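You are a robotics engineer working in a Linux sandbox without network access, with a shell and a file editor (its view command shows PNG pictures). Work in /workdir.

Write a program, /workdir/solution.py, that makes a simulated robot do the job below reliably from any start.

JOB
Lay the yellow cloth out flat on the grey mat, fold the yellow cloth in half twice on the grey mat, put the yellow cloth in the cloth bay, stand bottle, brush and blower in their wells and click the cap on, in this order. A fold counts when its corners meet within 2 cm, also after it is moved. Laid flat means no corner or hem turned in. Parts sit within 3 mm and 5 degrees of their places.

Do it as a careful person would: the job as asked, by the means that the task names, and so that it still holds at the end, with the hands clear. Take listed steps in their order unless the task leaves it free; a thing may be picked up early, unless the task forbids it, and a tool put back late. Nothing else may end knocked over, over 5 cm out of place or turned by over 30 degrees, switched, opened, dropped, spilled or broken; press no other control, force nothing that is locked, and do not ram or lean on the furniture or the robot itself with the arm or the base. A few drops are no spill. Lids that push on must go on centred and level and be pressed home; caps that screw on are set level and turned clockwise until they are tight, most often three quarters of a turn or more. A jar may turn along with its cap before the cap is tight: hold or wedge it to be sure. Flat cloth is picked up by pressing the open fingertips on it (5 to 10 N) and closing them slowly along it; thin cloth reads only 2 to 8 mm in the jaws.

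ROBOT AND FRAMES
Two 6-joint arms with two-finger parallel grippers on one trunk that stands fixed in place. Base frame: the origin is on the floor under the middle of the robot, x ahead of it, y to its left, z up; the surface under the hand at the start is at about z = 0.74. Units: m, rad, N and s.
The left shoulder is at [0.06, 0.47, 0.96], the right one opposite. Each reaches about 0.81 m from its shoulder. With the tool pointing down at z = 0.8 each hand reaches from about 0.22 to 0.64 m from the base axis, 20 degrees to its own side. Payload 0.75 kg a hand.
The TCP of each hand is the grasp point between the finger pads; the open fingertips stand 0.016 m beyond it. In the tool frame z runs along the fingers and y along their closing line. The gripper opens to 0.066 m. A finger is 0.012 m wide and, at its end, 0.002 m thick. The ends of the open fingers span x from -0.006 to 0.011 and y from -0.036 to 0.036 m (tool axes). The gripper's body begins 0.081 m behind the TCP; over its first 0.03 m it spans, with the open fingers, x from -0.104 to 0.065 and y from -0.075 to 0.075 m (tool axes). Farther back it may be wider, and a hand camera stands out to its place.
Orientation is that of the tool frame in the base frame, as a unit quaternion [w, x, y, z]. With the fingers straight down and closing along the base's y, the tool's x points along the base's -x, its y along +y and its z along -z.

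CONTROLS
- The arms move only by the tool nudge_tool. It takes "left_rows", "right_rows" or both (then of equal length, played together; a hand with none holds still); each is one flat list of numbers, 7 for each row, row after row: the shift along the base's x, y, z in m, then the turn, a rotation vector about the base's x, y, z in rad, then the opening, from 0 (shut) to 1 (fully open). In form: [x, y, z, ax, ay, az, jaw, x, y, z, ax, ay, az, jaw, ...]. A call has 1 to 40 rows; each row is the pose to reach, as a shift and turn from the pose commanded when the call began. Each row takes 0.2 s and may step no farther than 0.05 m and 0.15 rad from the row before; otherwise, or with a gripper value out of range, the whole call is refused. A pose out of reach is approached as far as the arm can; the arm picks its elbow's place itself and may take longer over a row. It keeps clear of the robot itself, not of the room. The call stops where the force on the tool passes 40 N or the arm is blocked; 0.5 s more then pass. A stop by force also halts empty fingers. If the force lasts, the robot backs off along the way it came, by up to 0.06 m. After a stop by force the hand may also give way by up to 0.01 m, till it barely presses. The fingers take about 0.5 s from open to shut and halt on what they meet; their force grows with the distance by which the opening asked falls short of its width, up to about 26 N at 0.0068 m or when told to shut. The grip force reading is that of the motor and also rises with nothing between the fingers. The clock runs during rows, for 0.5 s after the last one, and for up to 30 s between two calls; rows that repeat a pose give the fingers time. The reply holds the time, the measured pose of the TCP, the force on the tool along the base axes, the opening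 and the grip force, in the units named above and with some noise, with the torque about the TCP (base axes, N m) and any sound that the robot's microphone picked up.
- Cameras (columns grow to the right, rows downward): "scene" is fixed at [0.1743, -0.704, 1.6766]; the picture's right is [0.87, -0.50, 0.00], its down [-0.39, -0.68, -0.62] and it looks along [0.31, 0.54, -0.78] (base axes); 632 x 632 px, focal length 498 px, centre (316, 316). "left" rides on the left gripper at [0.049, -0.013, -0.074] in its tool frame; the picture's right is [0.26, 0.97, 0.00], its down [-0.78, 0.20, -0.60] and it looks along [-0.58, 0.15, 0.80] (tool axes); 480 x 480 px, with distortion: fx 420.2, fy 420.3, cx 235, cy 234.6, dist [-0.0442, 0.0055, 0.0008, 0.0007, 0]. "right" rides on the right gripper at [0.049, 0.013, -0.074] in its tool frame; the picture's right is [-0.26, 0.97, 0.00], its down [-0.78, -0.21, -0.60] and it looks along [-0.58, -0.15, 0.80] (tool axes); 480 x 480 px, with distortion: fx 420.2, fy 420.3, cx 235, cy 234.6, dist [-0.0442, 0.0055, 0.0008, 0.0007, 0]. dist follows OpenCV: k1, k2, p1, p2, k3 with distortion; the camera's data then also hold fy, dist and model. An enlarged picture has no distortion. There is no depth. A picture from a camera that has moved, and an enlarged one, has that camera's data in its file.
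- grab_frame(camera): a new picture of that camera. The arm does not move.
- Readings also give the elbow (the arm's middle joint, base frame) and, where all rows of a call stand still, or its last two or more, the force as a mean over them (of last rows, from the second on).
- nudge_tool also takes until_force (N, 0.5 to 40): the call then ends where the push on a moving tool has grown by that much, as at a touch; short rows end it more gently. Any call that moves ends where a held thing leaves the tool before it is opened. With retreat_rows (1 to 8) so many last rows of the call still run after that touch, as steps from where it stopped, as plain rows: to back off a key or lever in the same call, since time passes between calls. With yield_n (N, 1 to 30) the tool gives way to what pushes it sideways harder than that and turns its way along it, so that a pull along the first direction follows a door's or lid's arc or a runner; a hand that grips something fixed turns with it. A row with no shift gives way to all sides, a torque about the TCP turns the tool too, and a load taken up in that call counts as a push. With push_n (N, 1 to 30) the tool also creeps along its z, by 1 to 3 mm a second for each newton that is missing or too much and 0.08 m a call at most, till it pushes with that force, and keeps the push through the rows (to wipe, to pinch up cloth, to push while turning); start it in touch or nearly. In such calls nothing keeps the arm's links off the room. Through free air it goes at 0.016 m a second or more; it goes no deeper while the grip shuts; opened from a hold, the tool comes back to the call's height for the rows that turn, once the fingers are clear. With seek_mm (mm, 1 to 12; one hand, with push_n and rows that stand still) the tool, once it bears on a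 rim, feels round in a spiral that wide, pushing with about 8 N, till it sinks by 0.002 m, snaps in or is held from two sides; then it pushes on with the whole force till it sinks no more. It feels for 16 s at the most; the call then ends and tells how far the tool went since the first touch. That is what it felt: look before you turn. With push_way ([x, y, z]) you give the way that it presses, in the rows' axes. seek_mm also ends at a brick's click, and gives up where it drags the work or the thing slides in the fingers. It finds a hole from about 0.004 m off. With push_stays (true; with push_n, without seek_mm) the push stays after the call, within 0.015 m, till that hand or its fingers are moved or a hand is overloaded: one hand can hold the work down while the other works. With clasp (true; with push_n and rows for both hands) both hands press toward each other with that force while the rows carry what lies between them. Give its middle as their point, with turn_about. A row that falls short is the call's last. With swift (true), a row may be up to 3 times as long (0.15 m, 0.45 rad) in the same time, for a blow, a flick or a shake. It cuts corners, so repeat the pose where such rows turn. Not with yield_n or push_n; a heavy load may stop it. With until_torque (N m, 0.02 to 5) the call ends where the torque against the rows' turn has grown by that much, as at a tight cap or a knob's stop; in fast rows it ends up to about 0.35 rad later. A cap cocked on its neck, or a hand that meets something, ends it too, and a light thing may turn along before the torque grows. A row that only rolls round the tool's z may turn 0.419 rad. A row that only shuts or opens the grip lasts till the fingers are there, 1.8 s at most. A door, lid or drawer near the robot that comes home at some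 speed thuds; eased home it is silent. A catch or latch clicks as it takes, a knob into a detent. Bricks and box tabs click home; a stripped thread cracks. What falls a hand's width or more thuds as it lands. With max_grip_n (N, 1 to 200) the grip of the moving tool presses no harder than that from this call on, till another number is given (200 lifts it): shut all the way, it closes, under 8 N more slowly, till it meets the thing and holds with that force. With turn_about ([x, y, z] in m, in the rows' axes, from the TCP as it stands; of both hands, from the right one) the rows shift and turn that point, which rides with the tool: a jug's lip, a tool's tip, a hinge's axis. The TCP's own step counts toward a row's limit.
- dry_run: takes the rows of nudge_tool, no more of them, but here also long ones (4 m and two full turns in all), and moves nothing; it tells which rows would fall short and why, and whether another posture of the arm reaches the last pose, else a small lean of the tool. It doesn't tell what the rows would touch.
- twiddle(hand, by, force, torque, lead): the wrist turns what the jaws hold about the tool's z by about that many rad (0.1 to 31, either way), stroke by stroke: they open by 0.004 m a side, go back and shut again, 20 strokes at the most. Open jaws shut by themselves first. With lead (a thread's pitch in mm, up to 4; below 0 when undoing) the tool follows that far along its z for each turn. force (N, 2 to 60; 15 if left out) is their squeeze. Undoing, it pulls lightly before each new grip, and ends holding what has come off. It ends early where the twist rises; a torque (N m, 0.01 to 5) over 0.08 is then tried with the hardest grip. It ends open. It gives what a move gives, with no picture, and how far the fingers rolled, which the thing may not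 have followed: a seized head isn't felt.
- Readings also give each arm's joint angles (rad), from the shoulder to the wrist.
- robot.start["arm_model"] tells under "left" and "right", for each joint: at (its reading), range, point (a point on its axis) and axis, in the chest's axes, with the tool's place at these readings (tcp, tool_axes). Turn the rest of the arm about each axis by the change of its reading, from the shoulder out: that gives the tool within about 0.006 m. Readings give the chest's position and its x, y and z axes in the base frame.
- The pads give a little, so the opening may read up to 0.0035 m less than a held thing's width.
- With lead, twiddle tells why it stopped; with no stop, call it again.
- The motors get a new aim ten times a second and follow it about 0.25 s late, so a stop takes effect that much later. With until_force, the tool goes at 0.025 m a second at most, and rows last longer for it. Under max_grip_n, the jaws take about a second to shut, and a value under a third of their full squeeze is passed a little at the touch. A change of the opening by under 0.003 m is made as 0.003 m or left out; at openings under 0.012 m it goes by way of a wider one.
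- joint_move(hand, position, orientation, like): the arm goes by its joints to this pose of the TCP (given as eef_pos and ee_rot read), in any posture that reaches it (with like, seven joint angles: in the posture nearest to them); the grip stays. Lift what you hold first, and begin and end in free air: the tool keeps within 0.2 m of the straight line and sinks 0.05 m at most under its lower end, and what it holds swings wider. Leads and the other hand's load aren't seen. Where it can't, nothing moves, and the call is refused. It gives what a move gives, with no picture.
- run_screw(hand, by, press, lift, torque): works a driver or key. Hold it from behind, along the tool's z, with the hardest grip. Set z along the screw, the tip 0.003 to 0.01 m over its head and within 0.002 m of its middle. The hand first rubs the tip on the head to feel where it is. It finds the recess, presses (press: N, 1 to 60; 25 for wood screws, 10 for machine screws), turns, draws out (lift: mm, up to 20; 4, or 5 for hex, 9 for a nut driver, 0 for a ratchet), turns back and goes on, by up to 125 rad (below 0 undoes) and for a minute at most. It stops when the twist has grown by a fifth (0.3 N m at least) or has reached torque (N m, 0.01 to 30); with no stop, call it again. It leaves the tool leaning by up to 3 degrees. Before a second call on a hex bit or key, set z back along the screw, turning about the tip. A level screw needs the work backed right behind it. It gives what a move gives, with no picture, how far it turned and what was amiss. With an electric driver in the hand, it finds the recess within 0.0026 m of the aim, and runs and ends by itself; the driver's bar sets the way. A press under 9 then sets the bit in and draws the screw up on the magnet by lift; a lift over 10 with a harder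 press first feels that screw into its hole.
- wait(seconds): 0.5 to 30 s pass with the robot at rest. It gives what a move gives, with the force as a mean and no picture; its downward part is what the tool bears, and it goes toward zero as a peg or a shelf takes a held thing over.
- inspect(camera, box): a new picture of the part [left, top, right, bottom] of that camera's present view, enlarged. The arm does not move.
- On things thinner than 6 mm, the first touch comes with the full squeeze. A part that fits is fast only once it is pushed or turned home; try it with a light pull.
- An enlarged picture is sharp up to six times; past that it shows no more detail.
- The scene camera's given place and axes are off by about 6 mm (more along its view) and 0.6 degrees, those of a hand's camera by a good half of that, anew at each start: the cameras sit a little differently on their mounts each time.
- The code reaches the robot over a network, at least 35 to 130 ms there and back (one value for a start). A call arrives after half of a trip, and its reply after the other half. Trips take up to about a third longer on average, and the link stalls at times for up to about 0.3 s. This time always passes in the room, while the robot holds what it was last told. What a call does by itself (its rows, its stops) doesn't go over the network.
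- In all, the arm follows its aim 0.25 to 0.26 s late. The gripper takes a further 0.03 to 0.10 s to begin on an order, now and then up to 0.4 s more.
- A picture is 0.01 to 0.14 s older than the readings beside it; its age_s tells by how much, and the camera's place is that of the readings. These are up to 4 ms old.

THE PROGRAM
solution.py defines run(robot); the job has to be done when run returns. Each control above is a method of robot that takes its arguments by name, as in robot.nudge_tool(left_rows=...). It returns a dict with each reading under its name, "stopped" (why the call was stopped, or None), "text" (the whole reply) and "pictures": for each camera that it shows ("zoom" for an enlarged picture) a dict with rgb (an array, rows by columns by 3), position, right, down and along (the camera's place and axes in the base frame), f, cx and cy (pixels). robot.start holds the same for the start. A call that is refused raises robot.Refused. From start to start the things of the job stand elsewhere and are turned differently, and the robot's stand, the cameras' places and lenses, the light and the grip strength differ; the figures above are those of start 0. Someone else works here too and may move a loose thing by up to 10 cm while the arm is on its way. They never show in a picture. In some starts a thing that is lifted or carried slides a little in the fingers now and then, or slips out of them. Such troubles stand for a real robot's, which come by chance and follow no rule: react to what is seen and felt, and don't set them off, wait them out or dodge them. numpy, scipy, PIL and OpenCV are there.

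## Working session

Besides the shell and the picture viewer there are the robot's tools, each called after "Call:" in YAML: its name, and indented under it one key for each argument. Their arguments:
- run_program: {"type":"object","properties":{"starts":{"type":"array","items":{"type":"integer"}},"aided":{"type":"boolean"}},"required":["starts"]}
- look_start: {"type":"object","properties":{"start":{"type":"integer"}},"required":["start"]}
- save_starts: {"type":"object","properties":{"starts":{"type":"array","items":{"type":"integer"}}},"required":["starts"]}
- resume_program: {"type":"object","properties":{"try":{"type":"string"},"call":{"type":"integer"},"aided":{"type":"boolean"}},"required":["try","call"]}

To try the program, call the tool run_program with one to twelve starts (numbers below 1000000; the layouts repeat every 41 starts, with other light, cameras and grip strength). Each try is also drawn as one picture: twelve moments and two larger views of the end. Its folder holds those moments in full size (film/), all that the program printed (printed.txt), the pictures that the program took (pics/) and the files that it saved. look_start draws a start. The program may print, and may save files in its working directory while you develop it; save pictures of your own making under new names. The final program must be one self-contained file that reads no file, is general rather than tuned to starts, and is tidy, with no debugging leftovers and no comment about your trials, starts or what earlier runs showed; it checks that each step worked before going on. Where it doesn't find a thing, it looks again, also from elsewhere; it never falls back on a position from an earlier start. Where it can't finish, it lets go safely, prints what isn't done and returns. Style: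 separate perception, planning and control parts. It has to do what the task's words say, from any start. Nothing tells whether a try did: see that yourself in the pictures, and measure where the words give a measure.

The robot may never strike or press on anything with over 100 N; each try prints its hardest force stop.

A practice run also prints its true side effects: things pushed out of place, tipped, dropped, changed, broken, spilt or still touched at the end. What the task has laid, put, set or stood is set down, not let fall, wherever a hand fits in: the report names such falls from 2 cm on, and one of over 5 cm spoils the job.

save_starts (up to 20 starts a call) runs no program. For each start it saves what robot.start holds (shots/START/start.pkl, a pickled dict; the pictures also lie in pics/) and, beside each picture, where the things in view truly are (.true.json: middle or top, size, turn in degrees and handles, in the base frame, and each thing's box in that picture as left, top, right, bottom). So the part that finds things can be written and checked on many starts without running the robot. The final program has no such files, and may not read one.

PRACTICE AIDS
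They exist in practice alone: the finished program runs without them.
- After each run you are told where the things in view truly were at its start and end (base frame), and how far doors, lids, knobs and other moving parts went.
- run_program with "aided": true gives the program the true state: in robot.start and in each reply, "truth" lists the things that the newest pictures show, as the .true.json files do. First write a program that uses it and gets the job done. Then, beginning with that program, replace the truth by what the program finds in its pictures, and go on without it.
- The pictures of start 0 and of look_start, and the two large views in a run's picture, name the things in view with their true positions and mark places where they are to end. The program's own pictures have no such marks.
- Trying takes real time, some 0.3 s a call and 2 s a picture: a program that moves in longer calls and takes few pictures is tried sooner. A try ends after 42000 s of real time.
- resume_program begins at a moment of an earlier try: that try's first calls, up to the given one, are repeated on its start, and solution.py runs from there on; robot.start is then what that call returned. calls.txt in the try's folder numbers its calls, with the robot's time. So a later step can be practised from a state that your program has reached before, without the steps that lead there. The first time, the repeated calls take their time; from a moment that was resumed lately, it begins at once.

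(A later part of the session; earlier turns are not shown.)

```bash
cd /workdir; cat src/n_cloth.py | sed -n 1,420p
```

```text
# ======================================================================================================
# Control: the cloth
# ======================================================================================================
class Tidying:
    """What has been tried on the cloth since it was last laid."""

    def __init__(self):
        self.draws, self.unskews, self.swings, self.swept = 0, 0, 0, set()
        self.way, self.trailed = 1, {}  # of the last draw: its way, and what the faulty corners at its trailing end lacked
        self.laid_skew = None


class ClothWork:
    """Spreads, folds and stows the cloth."""

    def __init__(self, rig):
        self.rig, self.room, self.calibration = rig, rig.room, rig.calibration
        self.middle = self.calibration.mat([0.0, 0.3, TABLE])  # where the cloth is looked for first
        self.worn, self.opposite = [], False  # where corners were last let go, and whether they were opposite ones
        self.turned = False  # whether the last lay turned the cloth over, which leaves the held hem folded on top
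        self.tried = Tidying()
        self.trust_corners = False  # whether the cloth has already been laid anew for a corner that looked blunt
        self.lays = self.shakes = 0  # how often it has been laid since it was last flat, and how often shaken out
        self.missed = LEVEL  # where a close look last failed to show a tip
        self.views = []  # each hand's last picture for an outline
        self.held = {}  # by hand: the bearing that the held tip points to, from the bearing that the hand faces

    # ------------------------------------------------------------------------------------------ looking
    def outline(self, hands=HANDS, distance=0.46, z=TABLE + 0.002):
        """The cloth's outline, from as many pictures as it takes to see all round it."""
        rig, views = self.rig, []
        elsewhere = [self.calibration.mat([x, y, TABLE]) for x, y in ((0, 0), (0, 0.35), (0, -0.3), (0, 0.6), (0.25, 0.35))]
        targets = {hand: self.middle - 0.03 * unit(at_height(self.middle - SHOULDER[hand], 0)) for hand in hands}
        for tries in range(8):
            views += rig.sight(targets, distance, swing=0.4 * (tries % 3 - 1) * (tries > 1))
            outline = Outline(views, self.calibration, z)
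            if not outline.found and not elsewhere:
                break
            wanted = [elsewhere.pop(0)] if not outline.found else [
                gap for gap in outline.gaps() if all(norm(gap - rig.tip(hand)) > 0.12 for hand in self.held)]
            if outline.found:
                self.middle, self.views = outline.centre, list({view.camera: view for view in views}.values())
                if not wanted or tries >= 3:
                    return outline
            targets = {min(hands, key=lambda hand: norm(point - SHOULDER[hand])): point for point in wanted[::-1]}
        raise Failed("the cloth is not to be seen")

    def close_look(self, hand, z=TABLE + 0.004):
        return Outline([self.rig.look(hand)], self.calibration, z)

    def blunt_corners(self, square):
        """The places of the corners that enlarged pictures show cut short."""
        rig, places, self.angles = self.rig, [], []
        views = self.views + [rig.look("scene")]
        for place in (0, 16, 32, 48):
            corner, angles = square.rim[place], {}
            if square.lack[place] > 0.02 or place in self.tried.swept and square.lack[place] < 0.0065:
                continue
            for view in views:
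                if top_view(view, circle(*corner[:2], 0.012, TABLE, 6), self.calibration.arm)[1].all():
                    angle = Outline([rig.magnify(view, corner)], self.calibration, detail=corner).bluntness(corner)
                    self.angles.append((place, view.camera, angle))
                    angles.update({} if angle is None else {view.camera: angle})
            if angles and (min(angles.values()) > 2.16 or angles.get("scene", 0) > 2.27):
                places.append(place)
        return places

    # ------------------------------------------------------------------------------------------ holding
    def holds(self):
        return {hand: Hold.of(hand, self.rig.tool(hand)) for hand in self.held}

    def grips(self, hand, least=0.0006):
        return least < self.rig.opening[hand] < 0.012

    def approach(self, holds, jaws=None):
        """Bring the hands over their holds, open unless `jaws` says otherwise; an idle hand gets out of the way."""
        goals = {hand: self.rig.arm(hand).joints(hover_over(hold)) for hand, hold in holds.items()}
        goals.update({hand: resting_joints(self.room, hand) for hand in HANDS if hand not in holds and hand not in self.held})
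        self.rig.travel(goals, hold=1, jaws=jaws or {hand: 1.0 for hand in holds})

    def touch(self, holds, jaws, push):
        """From the hover, set the fingertips down and press."""
        rig = self.rig
        rig.glide({hand: [hold.pose.shifted(0.016 * UP)] for hand, hold in holds.items()}, 0.08, jaws=jaws)
        rig.settle({hand: hold.pose.shifted(0.013 * UP) for hand, hold in holds.items()}, 0.002, 2)
        rig.glide({hand: [hold.pose.shifted(0.002 * UP)] for hand, hold in holds.items()}, 0.05)
        rig.grip(jaws, 3, push_n=push, push_way=[0, 0, -1])

    def pinch(self, holds, jaws, push=6.0, rows=4):
        """Press the fingertips down and close them over so many rows."""
        rig = self.rig
        self.touch(holds, jaws, push)
        for _ in range(2):
            closing = {hand: [(1e-4 * (k % 2) * UP, LEVEL, max(0, rig.jaw[hand] * (1 - (k + 1) / rows))) for k in range(rows + 2)]
                       for hand in holds}
            if not rig.send(closing):
                break
        self.held.update({hand: 0.0 for hand in holds})

    def slide_jaws(self, stays, jaw, rows, still=1, rise=0.0, lean=0.0, **options):
        """Open or shut the jaws while one finger keeps its place: the one on the side `stays`, by hand.

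        Meanwhile that finger rises by `rise`, and the hand leans towards it by `lean`."""
        rig, tracks, jaws = self.rig, {}, {}
        times = np.minimum(1, np.arange(1, rows + still + 1) / rows)
        for hand, way in stays.items():
            start, first = Hold.of(hand, rig.tool(hand)), max(rig.jaw[hand], rig.opening[hand] / JAW_SPAN)
            side = np.sign(start.pose.r[:, 1] @ way)
            pivot = start.tip + side * max(first * JAW_SPAN, 0.003) / 2 * start.pose.r[:, 1]
            tracks[hand], jaws[hand] = [], first + times * (jaw - first)
            for t, opening in zip(times, jaws[hand] * JAW_SPAN):
                hold = start.at(start.tip, start.lean + lean * t ** 2 * way)
                hold = hold.at(pivot + t ** 2 * rise * UP - side * max(opening, 0.003) / 2 * hold.pose.r[:, 1])
                tracks[hand].append(rig.arm(hand).joints(hold.pose, rig.joints[hand]))
            if any(q is None for q in tracks[hand]):
                return rig.grip({hand: jaw for hand in stays}, rows, **options)
        return rig.play({hand: np.array(track) for hand, track in tracks.items()}, jaws, **options)

    def pinch_tips(self, tips, turn=0.0):
        """Pinch tips of the cloth, after a close look at each; a weak pinch is tried again, deeper and wider."""
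        rig = self.rig
        joints = rig.joints if self.held else None
        plans = {hand: plan_tip_pinch(self.room, hand, tip, turn, joints) for hand, tip in tips.items()}
        if None in plans.values():
            raise Failed("a corner is out of reach")
        holds = {hand: plan[0] for hand, plan in plans.items()}
        self.approach(holds)
        for hand, tip in tips.items():
            close = Outline([rig.look(hand)], self.calibration)
            near = [other for other in (close.tips if close.found else []) if norm(other.point - tip.point) < 0.025]
            if near:
                shift = min(near, key=lambda other: norm(other.point - tip.point) - 0.01 * other.score).point - tip.point
                moved = holds[hand].at(holds[hand].tip + shift)
                holds[hand] = moved if rig.arm(hand).joints(moved.pose) is not None else holds[hand]
            elif (not close.found or norm(close.points - tip.point).min() > 0.035) and norm(tip.point - self.missed) > 0.02:
                self.missed = tip.point
                raise Failed("the corner is no longer there")
        self.pinch(holds, {hand: tip.opening / JAW_SPAN for hand, tip in tips.items()})
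        again = {hand: hold.at(hold.tip - 0.011 * tips[hand].out) for hand, hold in holds.items() if not self.grips(hand, FIRM_PINCH)}
        if again:
            rig.grip({hand: 0.3 for hand in again}, 2)
            rig.withdraw(again, 0.02)
            self.pinch(again, {hand: tips[hand].opening / JAW_SPAN + 0.12 for hand in again}, 8.0)
        if not all(self.grips(hand) for hand in holds):
            raise Failed("a pinch came up empty")
        self.held.update({hand: bearing(tip.out) - holds[hand].facing for hand, tip in tips.items()})

    def carry(self, stages, speed=0.14):
        """Move the holding hands through stages; fails if the cloth leaves one of them."""
        rig = self.rig
        poses = plan_carry(self.room, rig.joints, stages)
        for _ in range(3):
            stopped = rig.glide(poses, speed)
            if not all(self.grips(hand) for hand in poses):
                raise Failed("the cloth slipped out")
            if not stopped:
                return
            reached = np.sum([[rig.tool(hand).gap(pose)[0] for pose in way] for hand, way in poses.items()], 0).argmin()
            poses = {hand: way[min(reached + 1, len(way) - 1):] for hand, way in poses.items()}
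        raise Failed("the hands were stopped: " + stopped)

    def lay(self, ends, way, length, travel, trail, fullness=1.6, speed=0.11):
        """Lift the cloth clear, and lay it along `way` until the hands are at `ends`."""
        for less in np.arange(0, 0.12, 0.015):
            stages = lay_stages(ends, way, length, travel - less, trail, fullness)
            if can_hold(self.room, stages[0]):
                break
        rising = blend(self.holds(), stages[0], 0.15)
        self.carry([{hand: hold.at(at_height(hold.tip, stages[0][hand].tip[2])) for hand, hold in rising.items()}, stages[0]])
        self.rig.wait(0.8)
        self.carry(stages[1:], speed)

    def release(self, jaw, away=None):
        """Open the holding hands, each moving `away` meanwhile, and draw them back along their fingers."""
        rig, hands = self.rig, list(self.held)
        self.held = {}
        if away:
            rig.shift({hand: [away[hand]] for hand in hands}, 0.03, {hand: jaw for hand in hands})
        else:
            rig.grip({hand: jaw for hand in hands}, 2)
        rig.withdraw(hands)

    def put_down(self):
        """After a failure: lower what is still held to the table, and let go."""
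        empty = {hand: self.held.pop(hand) for hand in list(self.held) if not self.grips(hand)}
        if empty:
            self.rig.grip({hand: 0.5 for hand in empty})
            self.rig.withdraw(empty)
        if len(self.held) == 1:
            self.rig.rest(*(hand for hand in HANDS if hand not in self.held))
        holds = self.holds()
        if holds:
            middle = np.mean([hold.tip for hold in holds.values()], 0)
            height = middle[2] - TABLE
            goal = np.array([self.calibration.mat.p[0] - 0.08, 0.0 if len(holds) == 2 else -0.1 * SIDE[next(iter(holds))], 0.0])
            shift = at_height(goal - middle, 0) * min(1.0, height / 0.1) if height > 0.03 else LEVEL
            self.carry([{hand: hold.at(at_height(hold.tip + shift, TABLE + 0.012)) for hand, hold in holds.items()}])
            self.worn, self.opposite = [self.rig.tip(hand) for hand in holds], False
            self.release(0.6)

    # ---------------------------------------------------------------------------------------- spreading
    def span(self):
        return norm(self.rig.tip("left") - self.rig.tip("right"))

    def corner_holds(self, middle, way, span, height):
        """Holds for two corners that lead the cloth along `way`, each hand turned as its corner would have it."""
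        holds = {}
        for hand, hold in self.holds().items():
            tip = at_height(middle - SIDE[hand] * span / 2 * LEFTWARD, TABLE + height)
            facing = hold.facing + wrap(bearing(way - SIDE[hand] * LEFTWARD) - hold.facing - self.held[hand])
            home = bearing(tip - SHOULDER[hand])
            holds[hand] = Hold(tip, np.clip(facing, home - 2.2, home + 2.2))
        return holds

    def take_from_heap(self, outline):
        """Draw the held corner, or else the likeliest, out to the right, and take the end of the hem that trails from it as well."""
        rig, place = self.rig, np.array([self.calibration.mat.p[0] - 0.07, -0.03, TABLE])
        if not self.held:
            self.pinch_tips(first_corner(self.room, outline, self.worn))
        if "left" in self.held:
            self.drag("left", place + 0.012 * UP, 0.1)
            self.release(0.6)
            self.middle = place + 0.12 * LEFTWARD
            self.pinch_tips({"right": self.outline(["left"], 0.4).tip_near(place - 0.02 * LEFTWARD)})
        for hang in (True,) if self.worn else (False, True):
            self.drag("right", place - (0.17 if hang else 0.07) * LEFTWARD + 0.07 * UP, 0.07, 0.5 * LEFTWARD, hang)
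            self.middle = at_height(rig.tip("right") + 0.17 * LEFTWARD, TABLE)
            outline = self.outline(["left"], 0.42)
            tip = second_corner(self.room, outline, rig.tip("right"), rig.joints, hang)
            if tip is not None:
                self.pinch_tips({"left": tip})
                return outline
        raise Failed("no second corner is in reach")

    def drag(self, hand, goal, lift, lean=LEVEL, hang=False):
        """Lift a held tip and draw it to the goal, where it points to the right. With `hang`, the cloth first hangs from it."""
        hold = self.holds()[hand]
        home = bearing(goal - SHOULDER[hand])
        end = Hold(goal, np.clip(hold.facing + wrap(-np.pi / 2 - hold.facing - self.held[hand]), home - 1.9, home + 1.9), lean)
        if hang:
            self.lay({hand: end}, -LEFTWARD, 0.29, 0.36, 0.0, speed=0.16)
        else:
            ways = [hold.towards(end, t) for t in (0.25, 0.7)]
            self.carry([{hand: way.at(at_height(way.tip, TABLE + lift))} for way in ways] + [{hand: end}])

    def stretch(self, middle, way):
        """Draw the two held corners apart until the cloth between them is taut. Gives their distance."""
        self.carry([self.corner_holds(middle, way, max(0.2, min(self.span(), 0.27)), 0.1)])
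        for _ in range(10):
            before = self.span()
            self.rig.grip({"left": 0.0}, 10, push_n=3, push_way=[0, 1, 0])
            if not all(self.grips(hand) for hand in HANDS):
                raise Failed("the cloth slipped out")
            if self.span() < before + 0.006 or self.span() > 0.35:
                break
        return self.span()

    def lay_anew(self, outline, square):
        """Lay the cloth by a pair of good corners. First it is turned if they are out of reach, or opened if it lies doubled."""
        if square is not None:
            pairs = side_candidates(outline, square, self.worn, self.turned)
        elif self.opposite:
            pairs = apex_candidates(outline, self.worn)
        elif self.worn and lies_doubled(outline):
            return self.shake_out(outline, (3 - self.shakes) % 4)
        else:
            pairs = edge_candidates(outline, self.worn, self.turned) if self.worn else []
        best, a, b = max(pairs, key=lambda pair: pair[0], default=(0, None, None))
        may_swing = pairs and outline.area > 0.4 * CLOTH_SIDE ** 2 and self.tried.swings < 2
        tips = choose_pair(self.room, [pair for pair in pairs if pair[0] > 0.35 * best or not may_swing], outline.centre)
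        if tips is None and may_swing:
            return self.swing(outline, (a.point + b.point) / 2)
        return self.spread_once(outline, tips, square is not None)

    def spread_once(self, outline, tips, lies_open):
        """Take two corners, let the cloth hang from them, and lay it down again, with each face up in turn.

        What is turned under comes on top when the cloth is turned over, and there it unrolls as it trails.
        Held by opposite corners, it is laid so that the other two show."""
        if tips is None:
            self.turned = self.opposite = False
            outline = self.take_from_heap(outline)
        else:
            self.pinch_tips(tips, edge_turn(tips))
        out = AHEAD if leads_ahead(self.rig.tip("left"), self.rig.tip("right"), outline.centre) else -AHEAD
        span, self.tried = 0.305 - sum(0.014 if tip.square else 0.022 for tip in (tips or {}).values()), Tidying()
        if not lies_open or tips is None or self.span() < span - 0.02:
            span = self.stretch(np.array([cloth_place(self.room, -1)[0], -0.02, 0]), out) - 0.008
        self.opposite, self.lays = span > 0.297, self.lays + 1
        self.turned = not (self.turned or self.opposite)
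        way = -AHEAD if self.opposite else -out if self.turned else out
        for end, travel in lay_places(self.room, way, not (self.turned or self.opposite)):
            ends = self.corner_holds(end, out, span - 0.006, 0.016 if self.turned else 0.006)
            if can_hold(self.room, ends):
                break
        self.lay(ends, way, 0.275 if self.turned else 0.285, travel, 0.3 * (way[0] < 0), 1.25, 0.15)
        self.worn = [end.tip + 0.01 * unit(way - SIDE[hand] * LEFTWARD) for hand, end in ends.items()]
        self.release(0.5)
        self.middle = at_height(end - 0.14 * way, TABLE)

    def stroke(self, strokes, speed=0.05):
        """Press the shut fingertips down and slide them along."""
        rig, shut = self.rig, {hand: 0.0 for hand in strokes}
        firsts, lasts = ({hand: holds[k] for hand, holds in strokes.items()} for k in (0, -1))
        self.approach(firsts, shut)
        self.touch(firsts, shut, 5.0)
        for ahead in (1, -1, -1):
            rig.glide({hand: [hold.at(at_height(hold.tip, rig.tip(hand)[2])).pose for hold in holds[ahead:]]
                       for hand, holds in strokes.items()}, speed, push_n=5.0, push_way=[0, 0, -1])
            if all(norm((rig.tip(hand) - last.tip)[:2]) < 0.002 for hand, last in lasts.items()):
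                break
        rig.glide({hand: [rig.tool(hand).shifted(0.015 * UP), hover_over(last)] for hand, last in lasts.items()}, 0.1)

    def swing(self, outline, edge):
        """Turn the cloth on the mat, for the side at the point `edge` to come within reach."""
        self.tried.swings += 1
        strokes, motion = plan_swing(self.room, outline, edge)
        self.stroke(strokes, 0.07)
        self.worn, self.middle = [motion(point) for point in self.worn], motion(outline.centre)

    def sweep(self, hand, first, last):
        """Push a corner that is turned in on top back out with a skimming finger, and bend its crease the other way."""
        rig, jaws = self.rig, {hand: 0.032 / JAW_SPAN}
        self.approach({hand: first}, jaws)
        rig.glide({hand: [first.pose.shifted(0.011 * UP)]}, 0.08)
        rig.settle({hand: first.pose.shifted(0.011 * UP)}, 0.002, 2)
        rig.glide({hand: [last.pose.shifted(0.011 * UP)]}, 0.05)
        rig.glide({hand: [last.pose]}, 0.04)
        rig.grip(jaws, 3, push_n=6.0, push_way=[0, 0, -1])
        rig.grip({hand: 0.025 / JAW_SPAN}, 3)
        rig.shift({hand: [0.03 * UP, 0.02 * UP]}, 0.08)
        rig.withdraw([hand], 0.025)

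    def sweep_corners(self, square, places):
        """Sweep those of these corners that are in reach and have not been swept. Gives whether there were any."""
        plans = {place: plan_sweep(self.room, square, place) for place in places if place not in self.tried.swept}
        for place, plan in plans.items():
            if plan:
                self.tried.swept.add(place)
                self.sweep(*plan)
        return any(plans.values())

    def on_mat(self, points):
        return np.abs(self.calibration.mat.inv()(points)[:, :2]).max() < MAT_HALF + 0.003

    def draw_over(self, outline, square, faults):
        """Draw the cloth over the mat so that its worst fault trails, or else the way that there is room and reach for.

        That pulls out its pleats, and unrolls what is turned under at its trailing end."""
        tried = self.tried
        worst = square.rim[max(faults, key=lambda place: square.lack[place])] if faults and tried.draws else LEVEL
        plan = plan_draw(self.room, outline, square, 1 if worst[0] < square.pose.p[0] else -1)
        if plan is None:
            return self.lay_anew(outline, square)
        tried.way, goal, strokes = plan
        tried.draws += 1
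        self.stroke(strokes)
        self.worn, self.middle = [point + goal - square.pose.p for point in self.worn], goal
        tried.trailed = {place: square.lack[place] for place in ((0, 48) if tried.way > 0 else (16, 32)) if place in faults}

    def tidy(self, outline, square):
        """The next step with cloth that lies about square. Gives whether it needs none."""
        tried, lack = self.tried, square.lack
        faults = square.faults(0.0083 + 0.0004 * np.clip(self.lays - 4, 0, 8))
        if self.turned:  # the corners that are to be held next must be open
            ears = [place for place in faults if place % 16 == 0 and 0.012 < lack[place] < 0.035 and square.support > 0.55
                    and all(norm(square.rim[place] - point) > 0.09 for point in self.worn)]
            self.sweep_corners(square, ears) or self.lay_anew(outline, square)
            return False
        hopeless = tried.swings or square.support < 0.42 or max(lack[8], lack[40]) > 0.025
        ears = [place for place in faults if place % 16 == 0 and lack[place] < 0.04 and (place in tried.trailed or tried.draws >= 2)]
        if not hopeless and self.sweep_corners(square, ears):
            return False
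        blunt = [] if hopeless or self.trust_corners or square.support < 0.6 or faults and not tried.draws else self.blunt_corners(square)
        stuck = any(lack[place] > max(0.0125, 0.8 * before) for place, before in tried.trailed.items())
        if hopeless or stuck or blunt and tried.draws >= 2 or faults and lack.max() > (0.07, 0.05, 0.035, 0.02, 0)[min(tried.draws, 4)]:
            self.trust_corners |= bool(blunt) and not faults
            self.lay_anew(outline, square)
            return False
        tried.laid_skew = square.skew if tried.laid_skew is None else tried.laid_skew
        skew = square.skew + np.clip(0.8 * tried.laid_skew, -0.0175, 0.0175)  # some of the skew comes back in folding
        if faults or blunt or (not tried.draws and lack.max() > 0.006) or (tried.draws < 6 and not self.on_mat(outline.points)):
            self.draw_over(outline, square, faults + blunt)
        elif abs(skew) > 0.016 and tried.unskews < 2:
            tried.unskews += 1
            self.stroke(plan_unskew(self.room, outline, square, skew + 0.019 * np.sign(skew)))
        else:
            return True
        return False

    def spread(self, deadline):
        """Lay the cloth and tidy it, again and again, until it is flat on the mat. Gives its outline."""
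        self.tried, self.trust_corners, self.lays = Tidying(), False, 0
        while self.rig.clock < deadline:
            outline = self.outline()
            trusted = -unit(np.mean(self.worn, 0) - outline.centre) if self.worn and not self.tried.draws else self.tried.way * AHEAD
            square = Square(outline, trusted) if outline.area > 0.62 * CLOTH_SIDE ** 2 else None
            try:
                if square is None or square.support < 0.3:
                    self.lay_anew(outline, None)
                elif self.tidy(outline, square):
                    return outline
            except Failed as trouble:
                print("spreading:", trouble)
                self.put_down()
        raise Failed("the cloth does not lie flat")

    # ------------------------------------------------------------------------------------------ folding
    def fold_first(self, outline):
        """Pinch the cloth at the middles of its left and right edges, lift it, turn it, and lay both halves down together.

        The strip then points at the robot, with its fold on the right."""
        sheet = Sheet(outline)
        near_right, far_right, far_left, near_left = sheet.corners
        edges = {"left": (near_left + far_left) / 2, "right": (near_right + far_right) / 2}
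        drift = {"left": 0.0018, "right": 0.0055}  # of a pinch, ahead
        points = {hand: edge + SIDE[hand] * 0.011 * sheet.across - drift[hand] * sheet.ahead for hand, edge in edges.items()}
        holds = plan_fold_pinches(self.room, points, np.pi / 2)
        self.approach(holds)
        offsets = [self.close_look(hand).offset(edge, -SIDE[hand] * sheet.across) for hand, edge in edges.items()]
```

```bash
cd /workdir; sed -n 420,616p src/n_cloth.py
```

```text
        offsets = [self.close_look(hand).offset(edge, -SIDE[hand] * sheet.across) for hand, edge in edges.items()]
        if any(offset is None or abs(offset) > 0.008 for offset in offsets):
            raise Failed("the cloth is no longer there")
        self.pinch(holds, {hand: 0.52 for hand in HANDS})
        self.rig.shift({hand: [0.012 * UP] for hand in HANDS}, 0.02)
        if not all(self.grips(hand) for hand in holds):
            raise Failed("a pinch came up empty")
        holds = self.holds()
        self.set_fold(holds)
        self.lay_strip(holds)
        self.release(0.2, {hand: -0.004 * LEFTWARD for hand in HANDS})

    def set_fold(self, holds):
        """Lay both halves down where the fingers can lean back at them, and then bend them back at the fingertips.

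        A pinch leaves them splayed, and the half that leads would buckle if it were laid by upright fingers."""
        way, farthest = heading(np.pi + 0.72), min(0.645, room_ahead(self.room, (-0.1, -0.02), 0.028))
        ends = fold_holds(holds, np.array([farthest - 0.227, -0.062, TABLE + 0.011]), way)
        self.lay(ends, way, 0.14, 0.175, 0.6, 1.0)
        self.carry([{hand: end.at(end.tip + 0.025 * way - 0.005 * UP, end.lean + 0.4 * way) for hand, end in ends.items()}], 0.06)

    def lay_strip(self, holds):
        crease = strip_place(self.room)
        self.lay(fold_holds(holds, crease + 0.01 * UP, -LEFTWARD), -LEFTWARD, 0.14, 0.175, 0.45, 1.0)
        self.middle = crease + 0.065 * LEFTWARD

    def place_strip(self, outline):
        """The strip's outline, after drawing it back to where both hands reach its ends if it has left that place."""
        strokes = plan_strip_drag(self.room, Sheet(outline))
        if strokes is None:
            return outline
        self.stroke(strokes)
        self.middle = strip_place(self.room) + 0.065 * LEFTWARD
        return self.outline(distance=0.38)

    def scoop(self, hand, scoop, skim):
        """From the hover, feel for the mat, skim over it in under the edge, and shut the upper finger on the cloth."""
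        rig, floor = self.rig, 0.0
        rig.glide({hand: [scoop.pose(-0.016, 0.012)]}, 0.08)
        for _ in range(2):
            aim = floor - 0.003
            rig.glide({hand: [scoop.pose(-0.016, aim)]}, 0.04)
            floor = rig.tip(hand)[2] - scoop.pose(0, 0)(TIP)[2]
            if floor > aim + 0.0015:
                break
        for depth in (-0.013, scoop.depth / 2, scoop.depth):
            rig.glide({hand: [scoop.pose(depth, floor + skim + 0.25 * max(0, depth - 0.008))]}, 0.03)
        if self.slide_jaws({hand: -scoop.inward}, 0.0, 4, still=2, rise=0.003):
            rig.grip({hand: 0.0}, 2)
        self.held[hand] = 0.0

    def clamp(self, hand, scoop, thinnest, thickest):
        """Scoop, each time skimming lower, until the jaws read a thickness between these."""
        rig = self.rig
        for skim in (0.001, -0.001, -0.002):
            if hand in self.held:
                self.slip_out(hand, scoop, 0.0)
                rig.glide({hand: [scoop.hover]}, 0.06, jaws={hand: scoop.opening / JAW_SPAN})
            self.scoop(hand, scoop, skim)
            if thinnest < rig.opening[hand] < thickest:
                break

    def clamp_corner(self, strip):
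        """Clamp both layers of the strip's open near corner with the left hand. Gives the scoop.

        They lie too flat for that, so the right hand first gathers them into an arch."""
        rig, way, across, corner = self.rig, strip.ahead, strip.across, strip.corners[3]
        spare = np.clip(2 * (strip.sides[3] - STRIP_WIDTH), 0, 0.012)  # how far one layer may lie short of the other
        for look in (True, False):
            scoop = plan_scoop(self.room, "left", (0.15, 0.0, 0.3, -0.15, -0.3), corner + 0.029 * way, -across, way, 0.03 + spare, 0.014 + spare)
            helper = Hold(scoop.edge - (0.027 + scoop.depth) * across, bearing(across), 0.45 * across)
            if look:
                rig.travel({"left": rig.arm("left").joints(scoop.hover), "right": rig.arm("right").joints(hover_over(helper))},
                           hold=1, jaws={"left": scoop.opening / JAW_SPAN, "right": 1.0})
                corner = self.close_look("right").corner(corner, -way, across)
                if corner is None:
                    raise Failed("the cloth is no longer there")
        self.touch({"right": helper}, {"right": 0.76}, 6.0)
        rig.grip({"right": 0.545}, 3)
        self.clamp("left", scoop, 0.0018, 0.0055)
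        rig.shift({"right": [0.006 * UP]}, 0.03)
        rig.grip({"right": 1.0})
        rig.withdraw(["right"])
        if not self.grips("left"):
            raise Failed("a clamp came up empty")
        return scoop

    def fold_second(self, outline):
        """Turn the strip's near end over on to its far end, with a clamp on each side."""
        rig, strip = self.rig, Sheet(outline)
        way, across = strip.ahead, strip.across
        left = self.clamp_corner(strip)
        right = Scoop(strip.corners[0] + 0.024 * way, across, way, 0.036, 0.03, slant=0.0)
        self.pinch_edge("right", right.edge, across, right.opening / JAW_SPAN)
        rig.glide({"left": [rig.tool("left").shifted(0.008 * UP + 0.004 * across)],
                   "right": [plan_lean_over(self.room, "right", rig.tip("right") + 0.012 * UP - 0.008 * across, right)]}, 0.06)
        overhang = 0.024 * way + (0.012 + left.depth / 2) * across  # of the held corners beyond the left fingertips, in the end
        corner = strip.corners[2] - 0.009 * way - 0.007 * across
        back, flips = plan_flips(self.room, rig.joints, {"left": left, "right": right}, corner - overhang)
        if back:
            rig.shift({hand: [-back * way] for hand in HANDS}, 0.05)
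        rig.glide({hand: poses[:-2] for hand, poses in flips.items()}, 0.1)
        self.meet_corner({hand: poses[-2:] for hand, poses in flips.items()}, corner - back * way, strip)
        if not all(self.grips(hand) for hand in HANDS):
            raise Failed("the cloth slipped out")
        self.let_out(left, right)
        self.middle = strip.centre + CLOTH_SIDE / 4 * way

    def meet_corner(self, ways, expected, strip):
        """Come down along these poses, shifted by as much as the strip's far corner is seen to have moved."""
        rig = self.rig
        seen = far_corner(rig.look("left"), expected, strip.ahead, strip.across)
        moved = LEVEL if seen is None else at_height(seen - expected, 0)
        for by in np.linspace(moved * min(1.0, 0.02 / (norm(moved) + 1e-9)), LEVEL, 4):
            shifted = {hand: [pose.shifted(by) for pose in way] for hand, way in ways.items()}
            if all(straight_path(rig.arm(hand), rig.joints[hand], way) is not None for hand, way in shifted.items()):
                break
        rig.glide(shifted, 0.06, hold=1)

    def let_out(self, left, right):
        """Let the folded side go first, then the corners."""
        self.slip_out("right", right, 0.022)
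        self.slip_out("left", left, 0.004)
        self.rig.shift({hand: [0.028 * UP + share * left.inward for share in (0, -0.01, -0.02)] for hand in HANDS}, 0.06)
        self.rig.withdraw(HANDS, 0.03)

    def slip_out(self, hand, scoop, rise):
        """Open a clamp a little, and draw it out sideways."""
        del self.held[hand]
        self.slide_jaws({hand: -scoop.inward}, 0.25, 3)
        self.rig.shift({hand: [rise * UP - (scoop.depth + 0.016) * unit(at_height(self.rig.tool(hand).r[:, 2], 0))]}, 0.04)

    def pinch_edge(self, hand, edge, inward, jaw):
        """Press one fingertip on the cloth and keep it there, while the other pushes the edge against it."""
        rig = self.rig
        for push in (6.0, 5.0, 7.0):
            self.approach({hand: plan_edge_pinch(self.room, hand, edge, inward, jaw * JAW_SPAN)})
            offset = self.close_look(hand, z=TABLE + 0.008).offset(edge, -inward, 0.012)
            if offset is None:
                raise Failed("the cloth is no longer there")
            self.touch({hand: plan_edge_pinch(self.room, hand, edge - offset * inward, inward, jaw * JAW_SPAN)}, {hand: jaw}, push)
            self.slide_jaws({hand: inward}, 0.0, 7, still=2, lean=0.2)
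            if self.grips(hand):
                self.held[hand] = 0.0
                return
            rig.shift({hand: [0.006 * UP]}, 0.03, {hand: max(0.3, rig.opening[hand] / JAW_SPAN)})
            rig.withdraw([hand], 0.04)
        raise Failed("a pinch came up empty")

    # ------------------------------------------------------------------------------------------ stowing
    def clamp_square(self, square):
        """Clamp all layers of the folded cloth at its closed corner, while the left hand holds it down if it can. Gives the scoop."""
        rig, corner, inward = self.rig, square.corners[0], unit(square.ahead + square.across)
        points = [corner + across * square.across + ahead * square.ahead for ahead in (0.075, 0.05, 0.025) for across in (0.11, 0.13)]
        pin = plan_pin(self.room, "left", points, -0.3 * square.across)
        aside = rig.arm("left").joints(hover_over(pin)) if pin else resting_joints(self.room, "left")
        for look in (True, False):
            scoop = plan_scoop(self.room, "right", (0.15, 0.3, 0.45, 0.6), corner, inward, np.cross(inward, UP), 0.048, 0.034)
            if look:
                rig.travel({"right": rig.arm("right").joints(scoop.hover), "left": aside},
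                           hold=1, jaws={"right": scoop.opening / JAW_SPAN, "left": 0.0})
                seen = self.close_look("right").corner(corner, -square.ahead, -square.across)
                if seen is None:
                    raise Failed("the cloth is no longer there")
                corner = (corner + seen) / 2 if norm(seen - corner) < 0.012 else seen
        if pin:
            self.touch({"left": pin}, {"left": 0.0}, 5.0)
        self.clamp("right", scoop, 0.0028, 0.011)
        if pin:
            rig.withdraw(["left"], 0.08)
        if not self.grips("right"):
            raise Failed("a clamp came up empty")
        return scoop

    def stow(self, outline):
        """Take the folded cloth by its closed corner, and draw it over the case's wall into the bay."""
        scoop = self.clamp_square(Sheet(outline))
        self.carry(stow_stages(self.room, self.holds()["right"], scoop.slant), 0.08)
        self.release(0.35, {"right": 0.004 * UP - 0.006 * unit(self.holds()["right"].lean)})
        self.middle = self.room.case([0, 0, TABLE])

    def shake_out(self, outline, corner):
        """Lift badly folded cloth by its top layer near an open corner, so that it falls open, and lay it like a heap."""
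        rig, sheet, self.shakes = self.rig, Sheet(outline), self.shakes + 1
        hold = plan_shake(self.room, sheet, corner)
        self.approach({"right": hold})
        for jaw, push in ((0.6, 6.0), (0.75, 8.0), (0.5, 10.0)):
            if self.held:
                rig.grip({"right": 0.3}, 2)
                rig.withdraw(["right"], 0.02)
            self.pinch({"right": hold}, {"right": jaw}, push)
            if self.grips("right", FIRM_PINCH):
                break
        if not self.grips("right"):
            raise Failed("a pinch came up empty")
        self.held["right"], self.worn = bearing(sheet.corners[corner] - sheet.centre) - hold.facing, [hold.tip]
        self.spread_once(outline, None, False)
```

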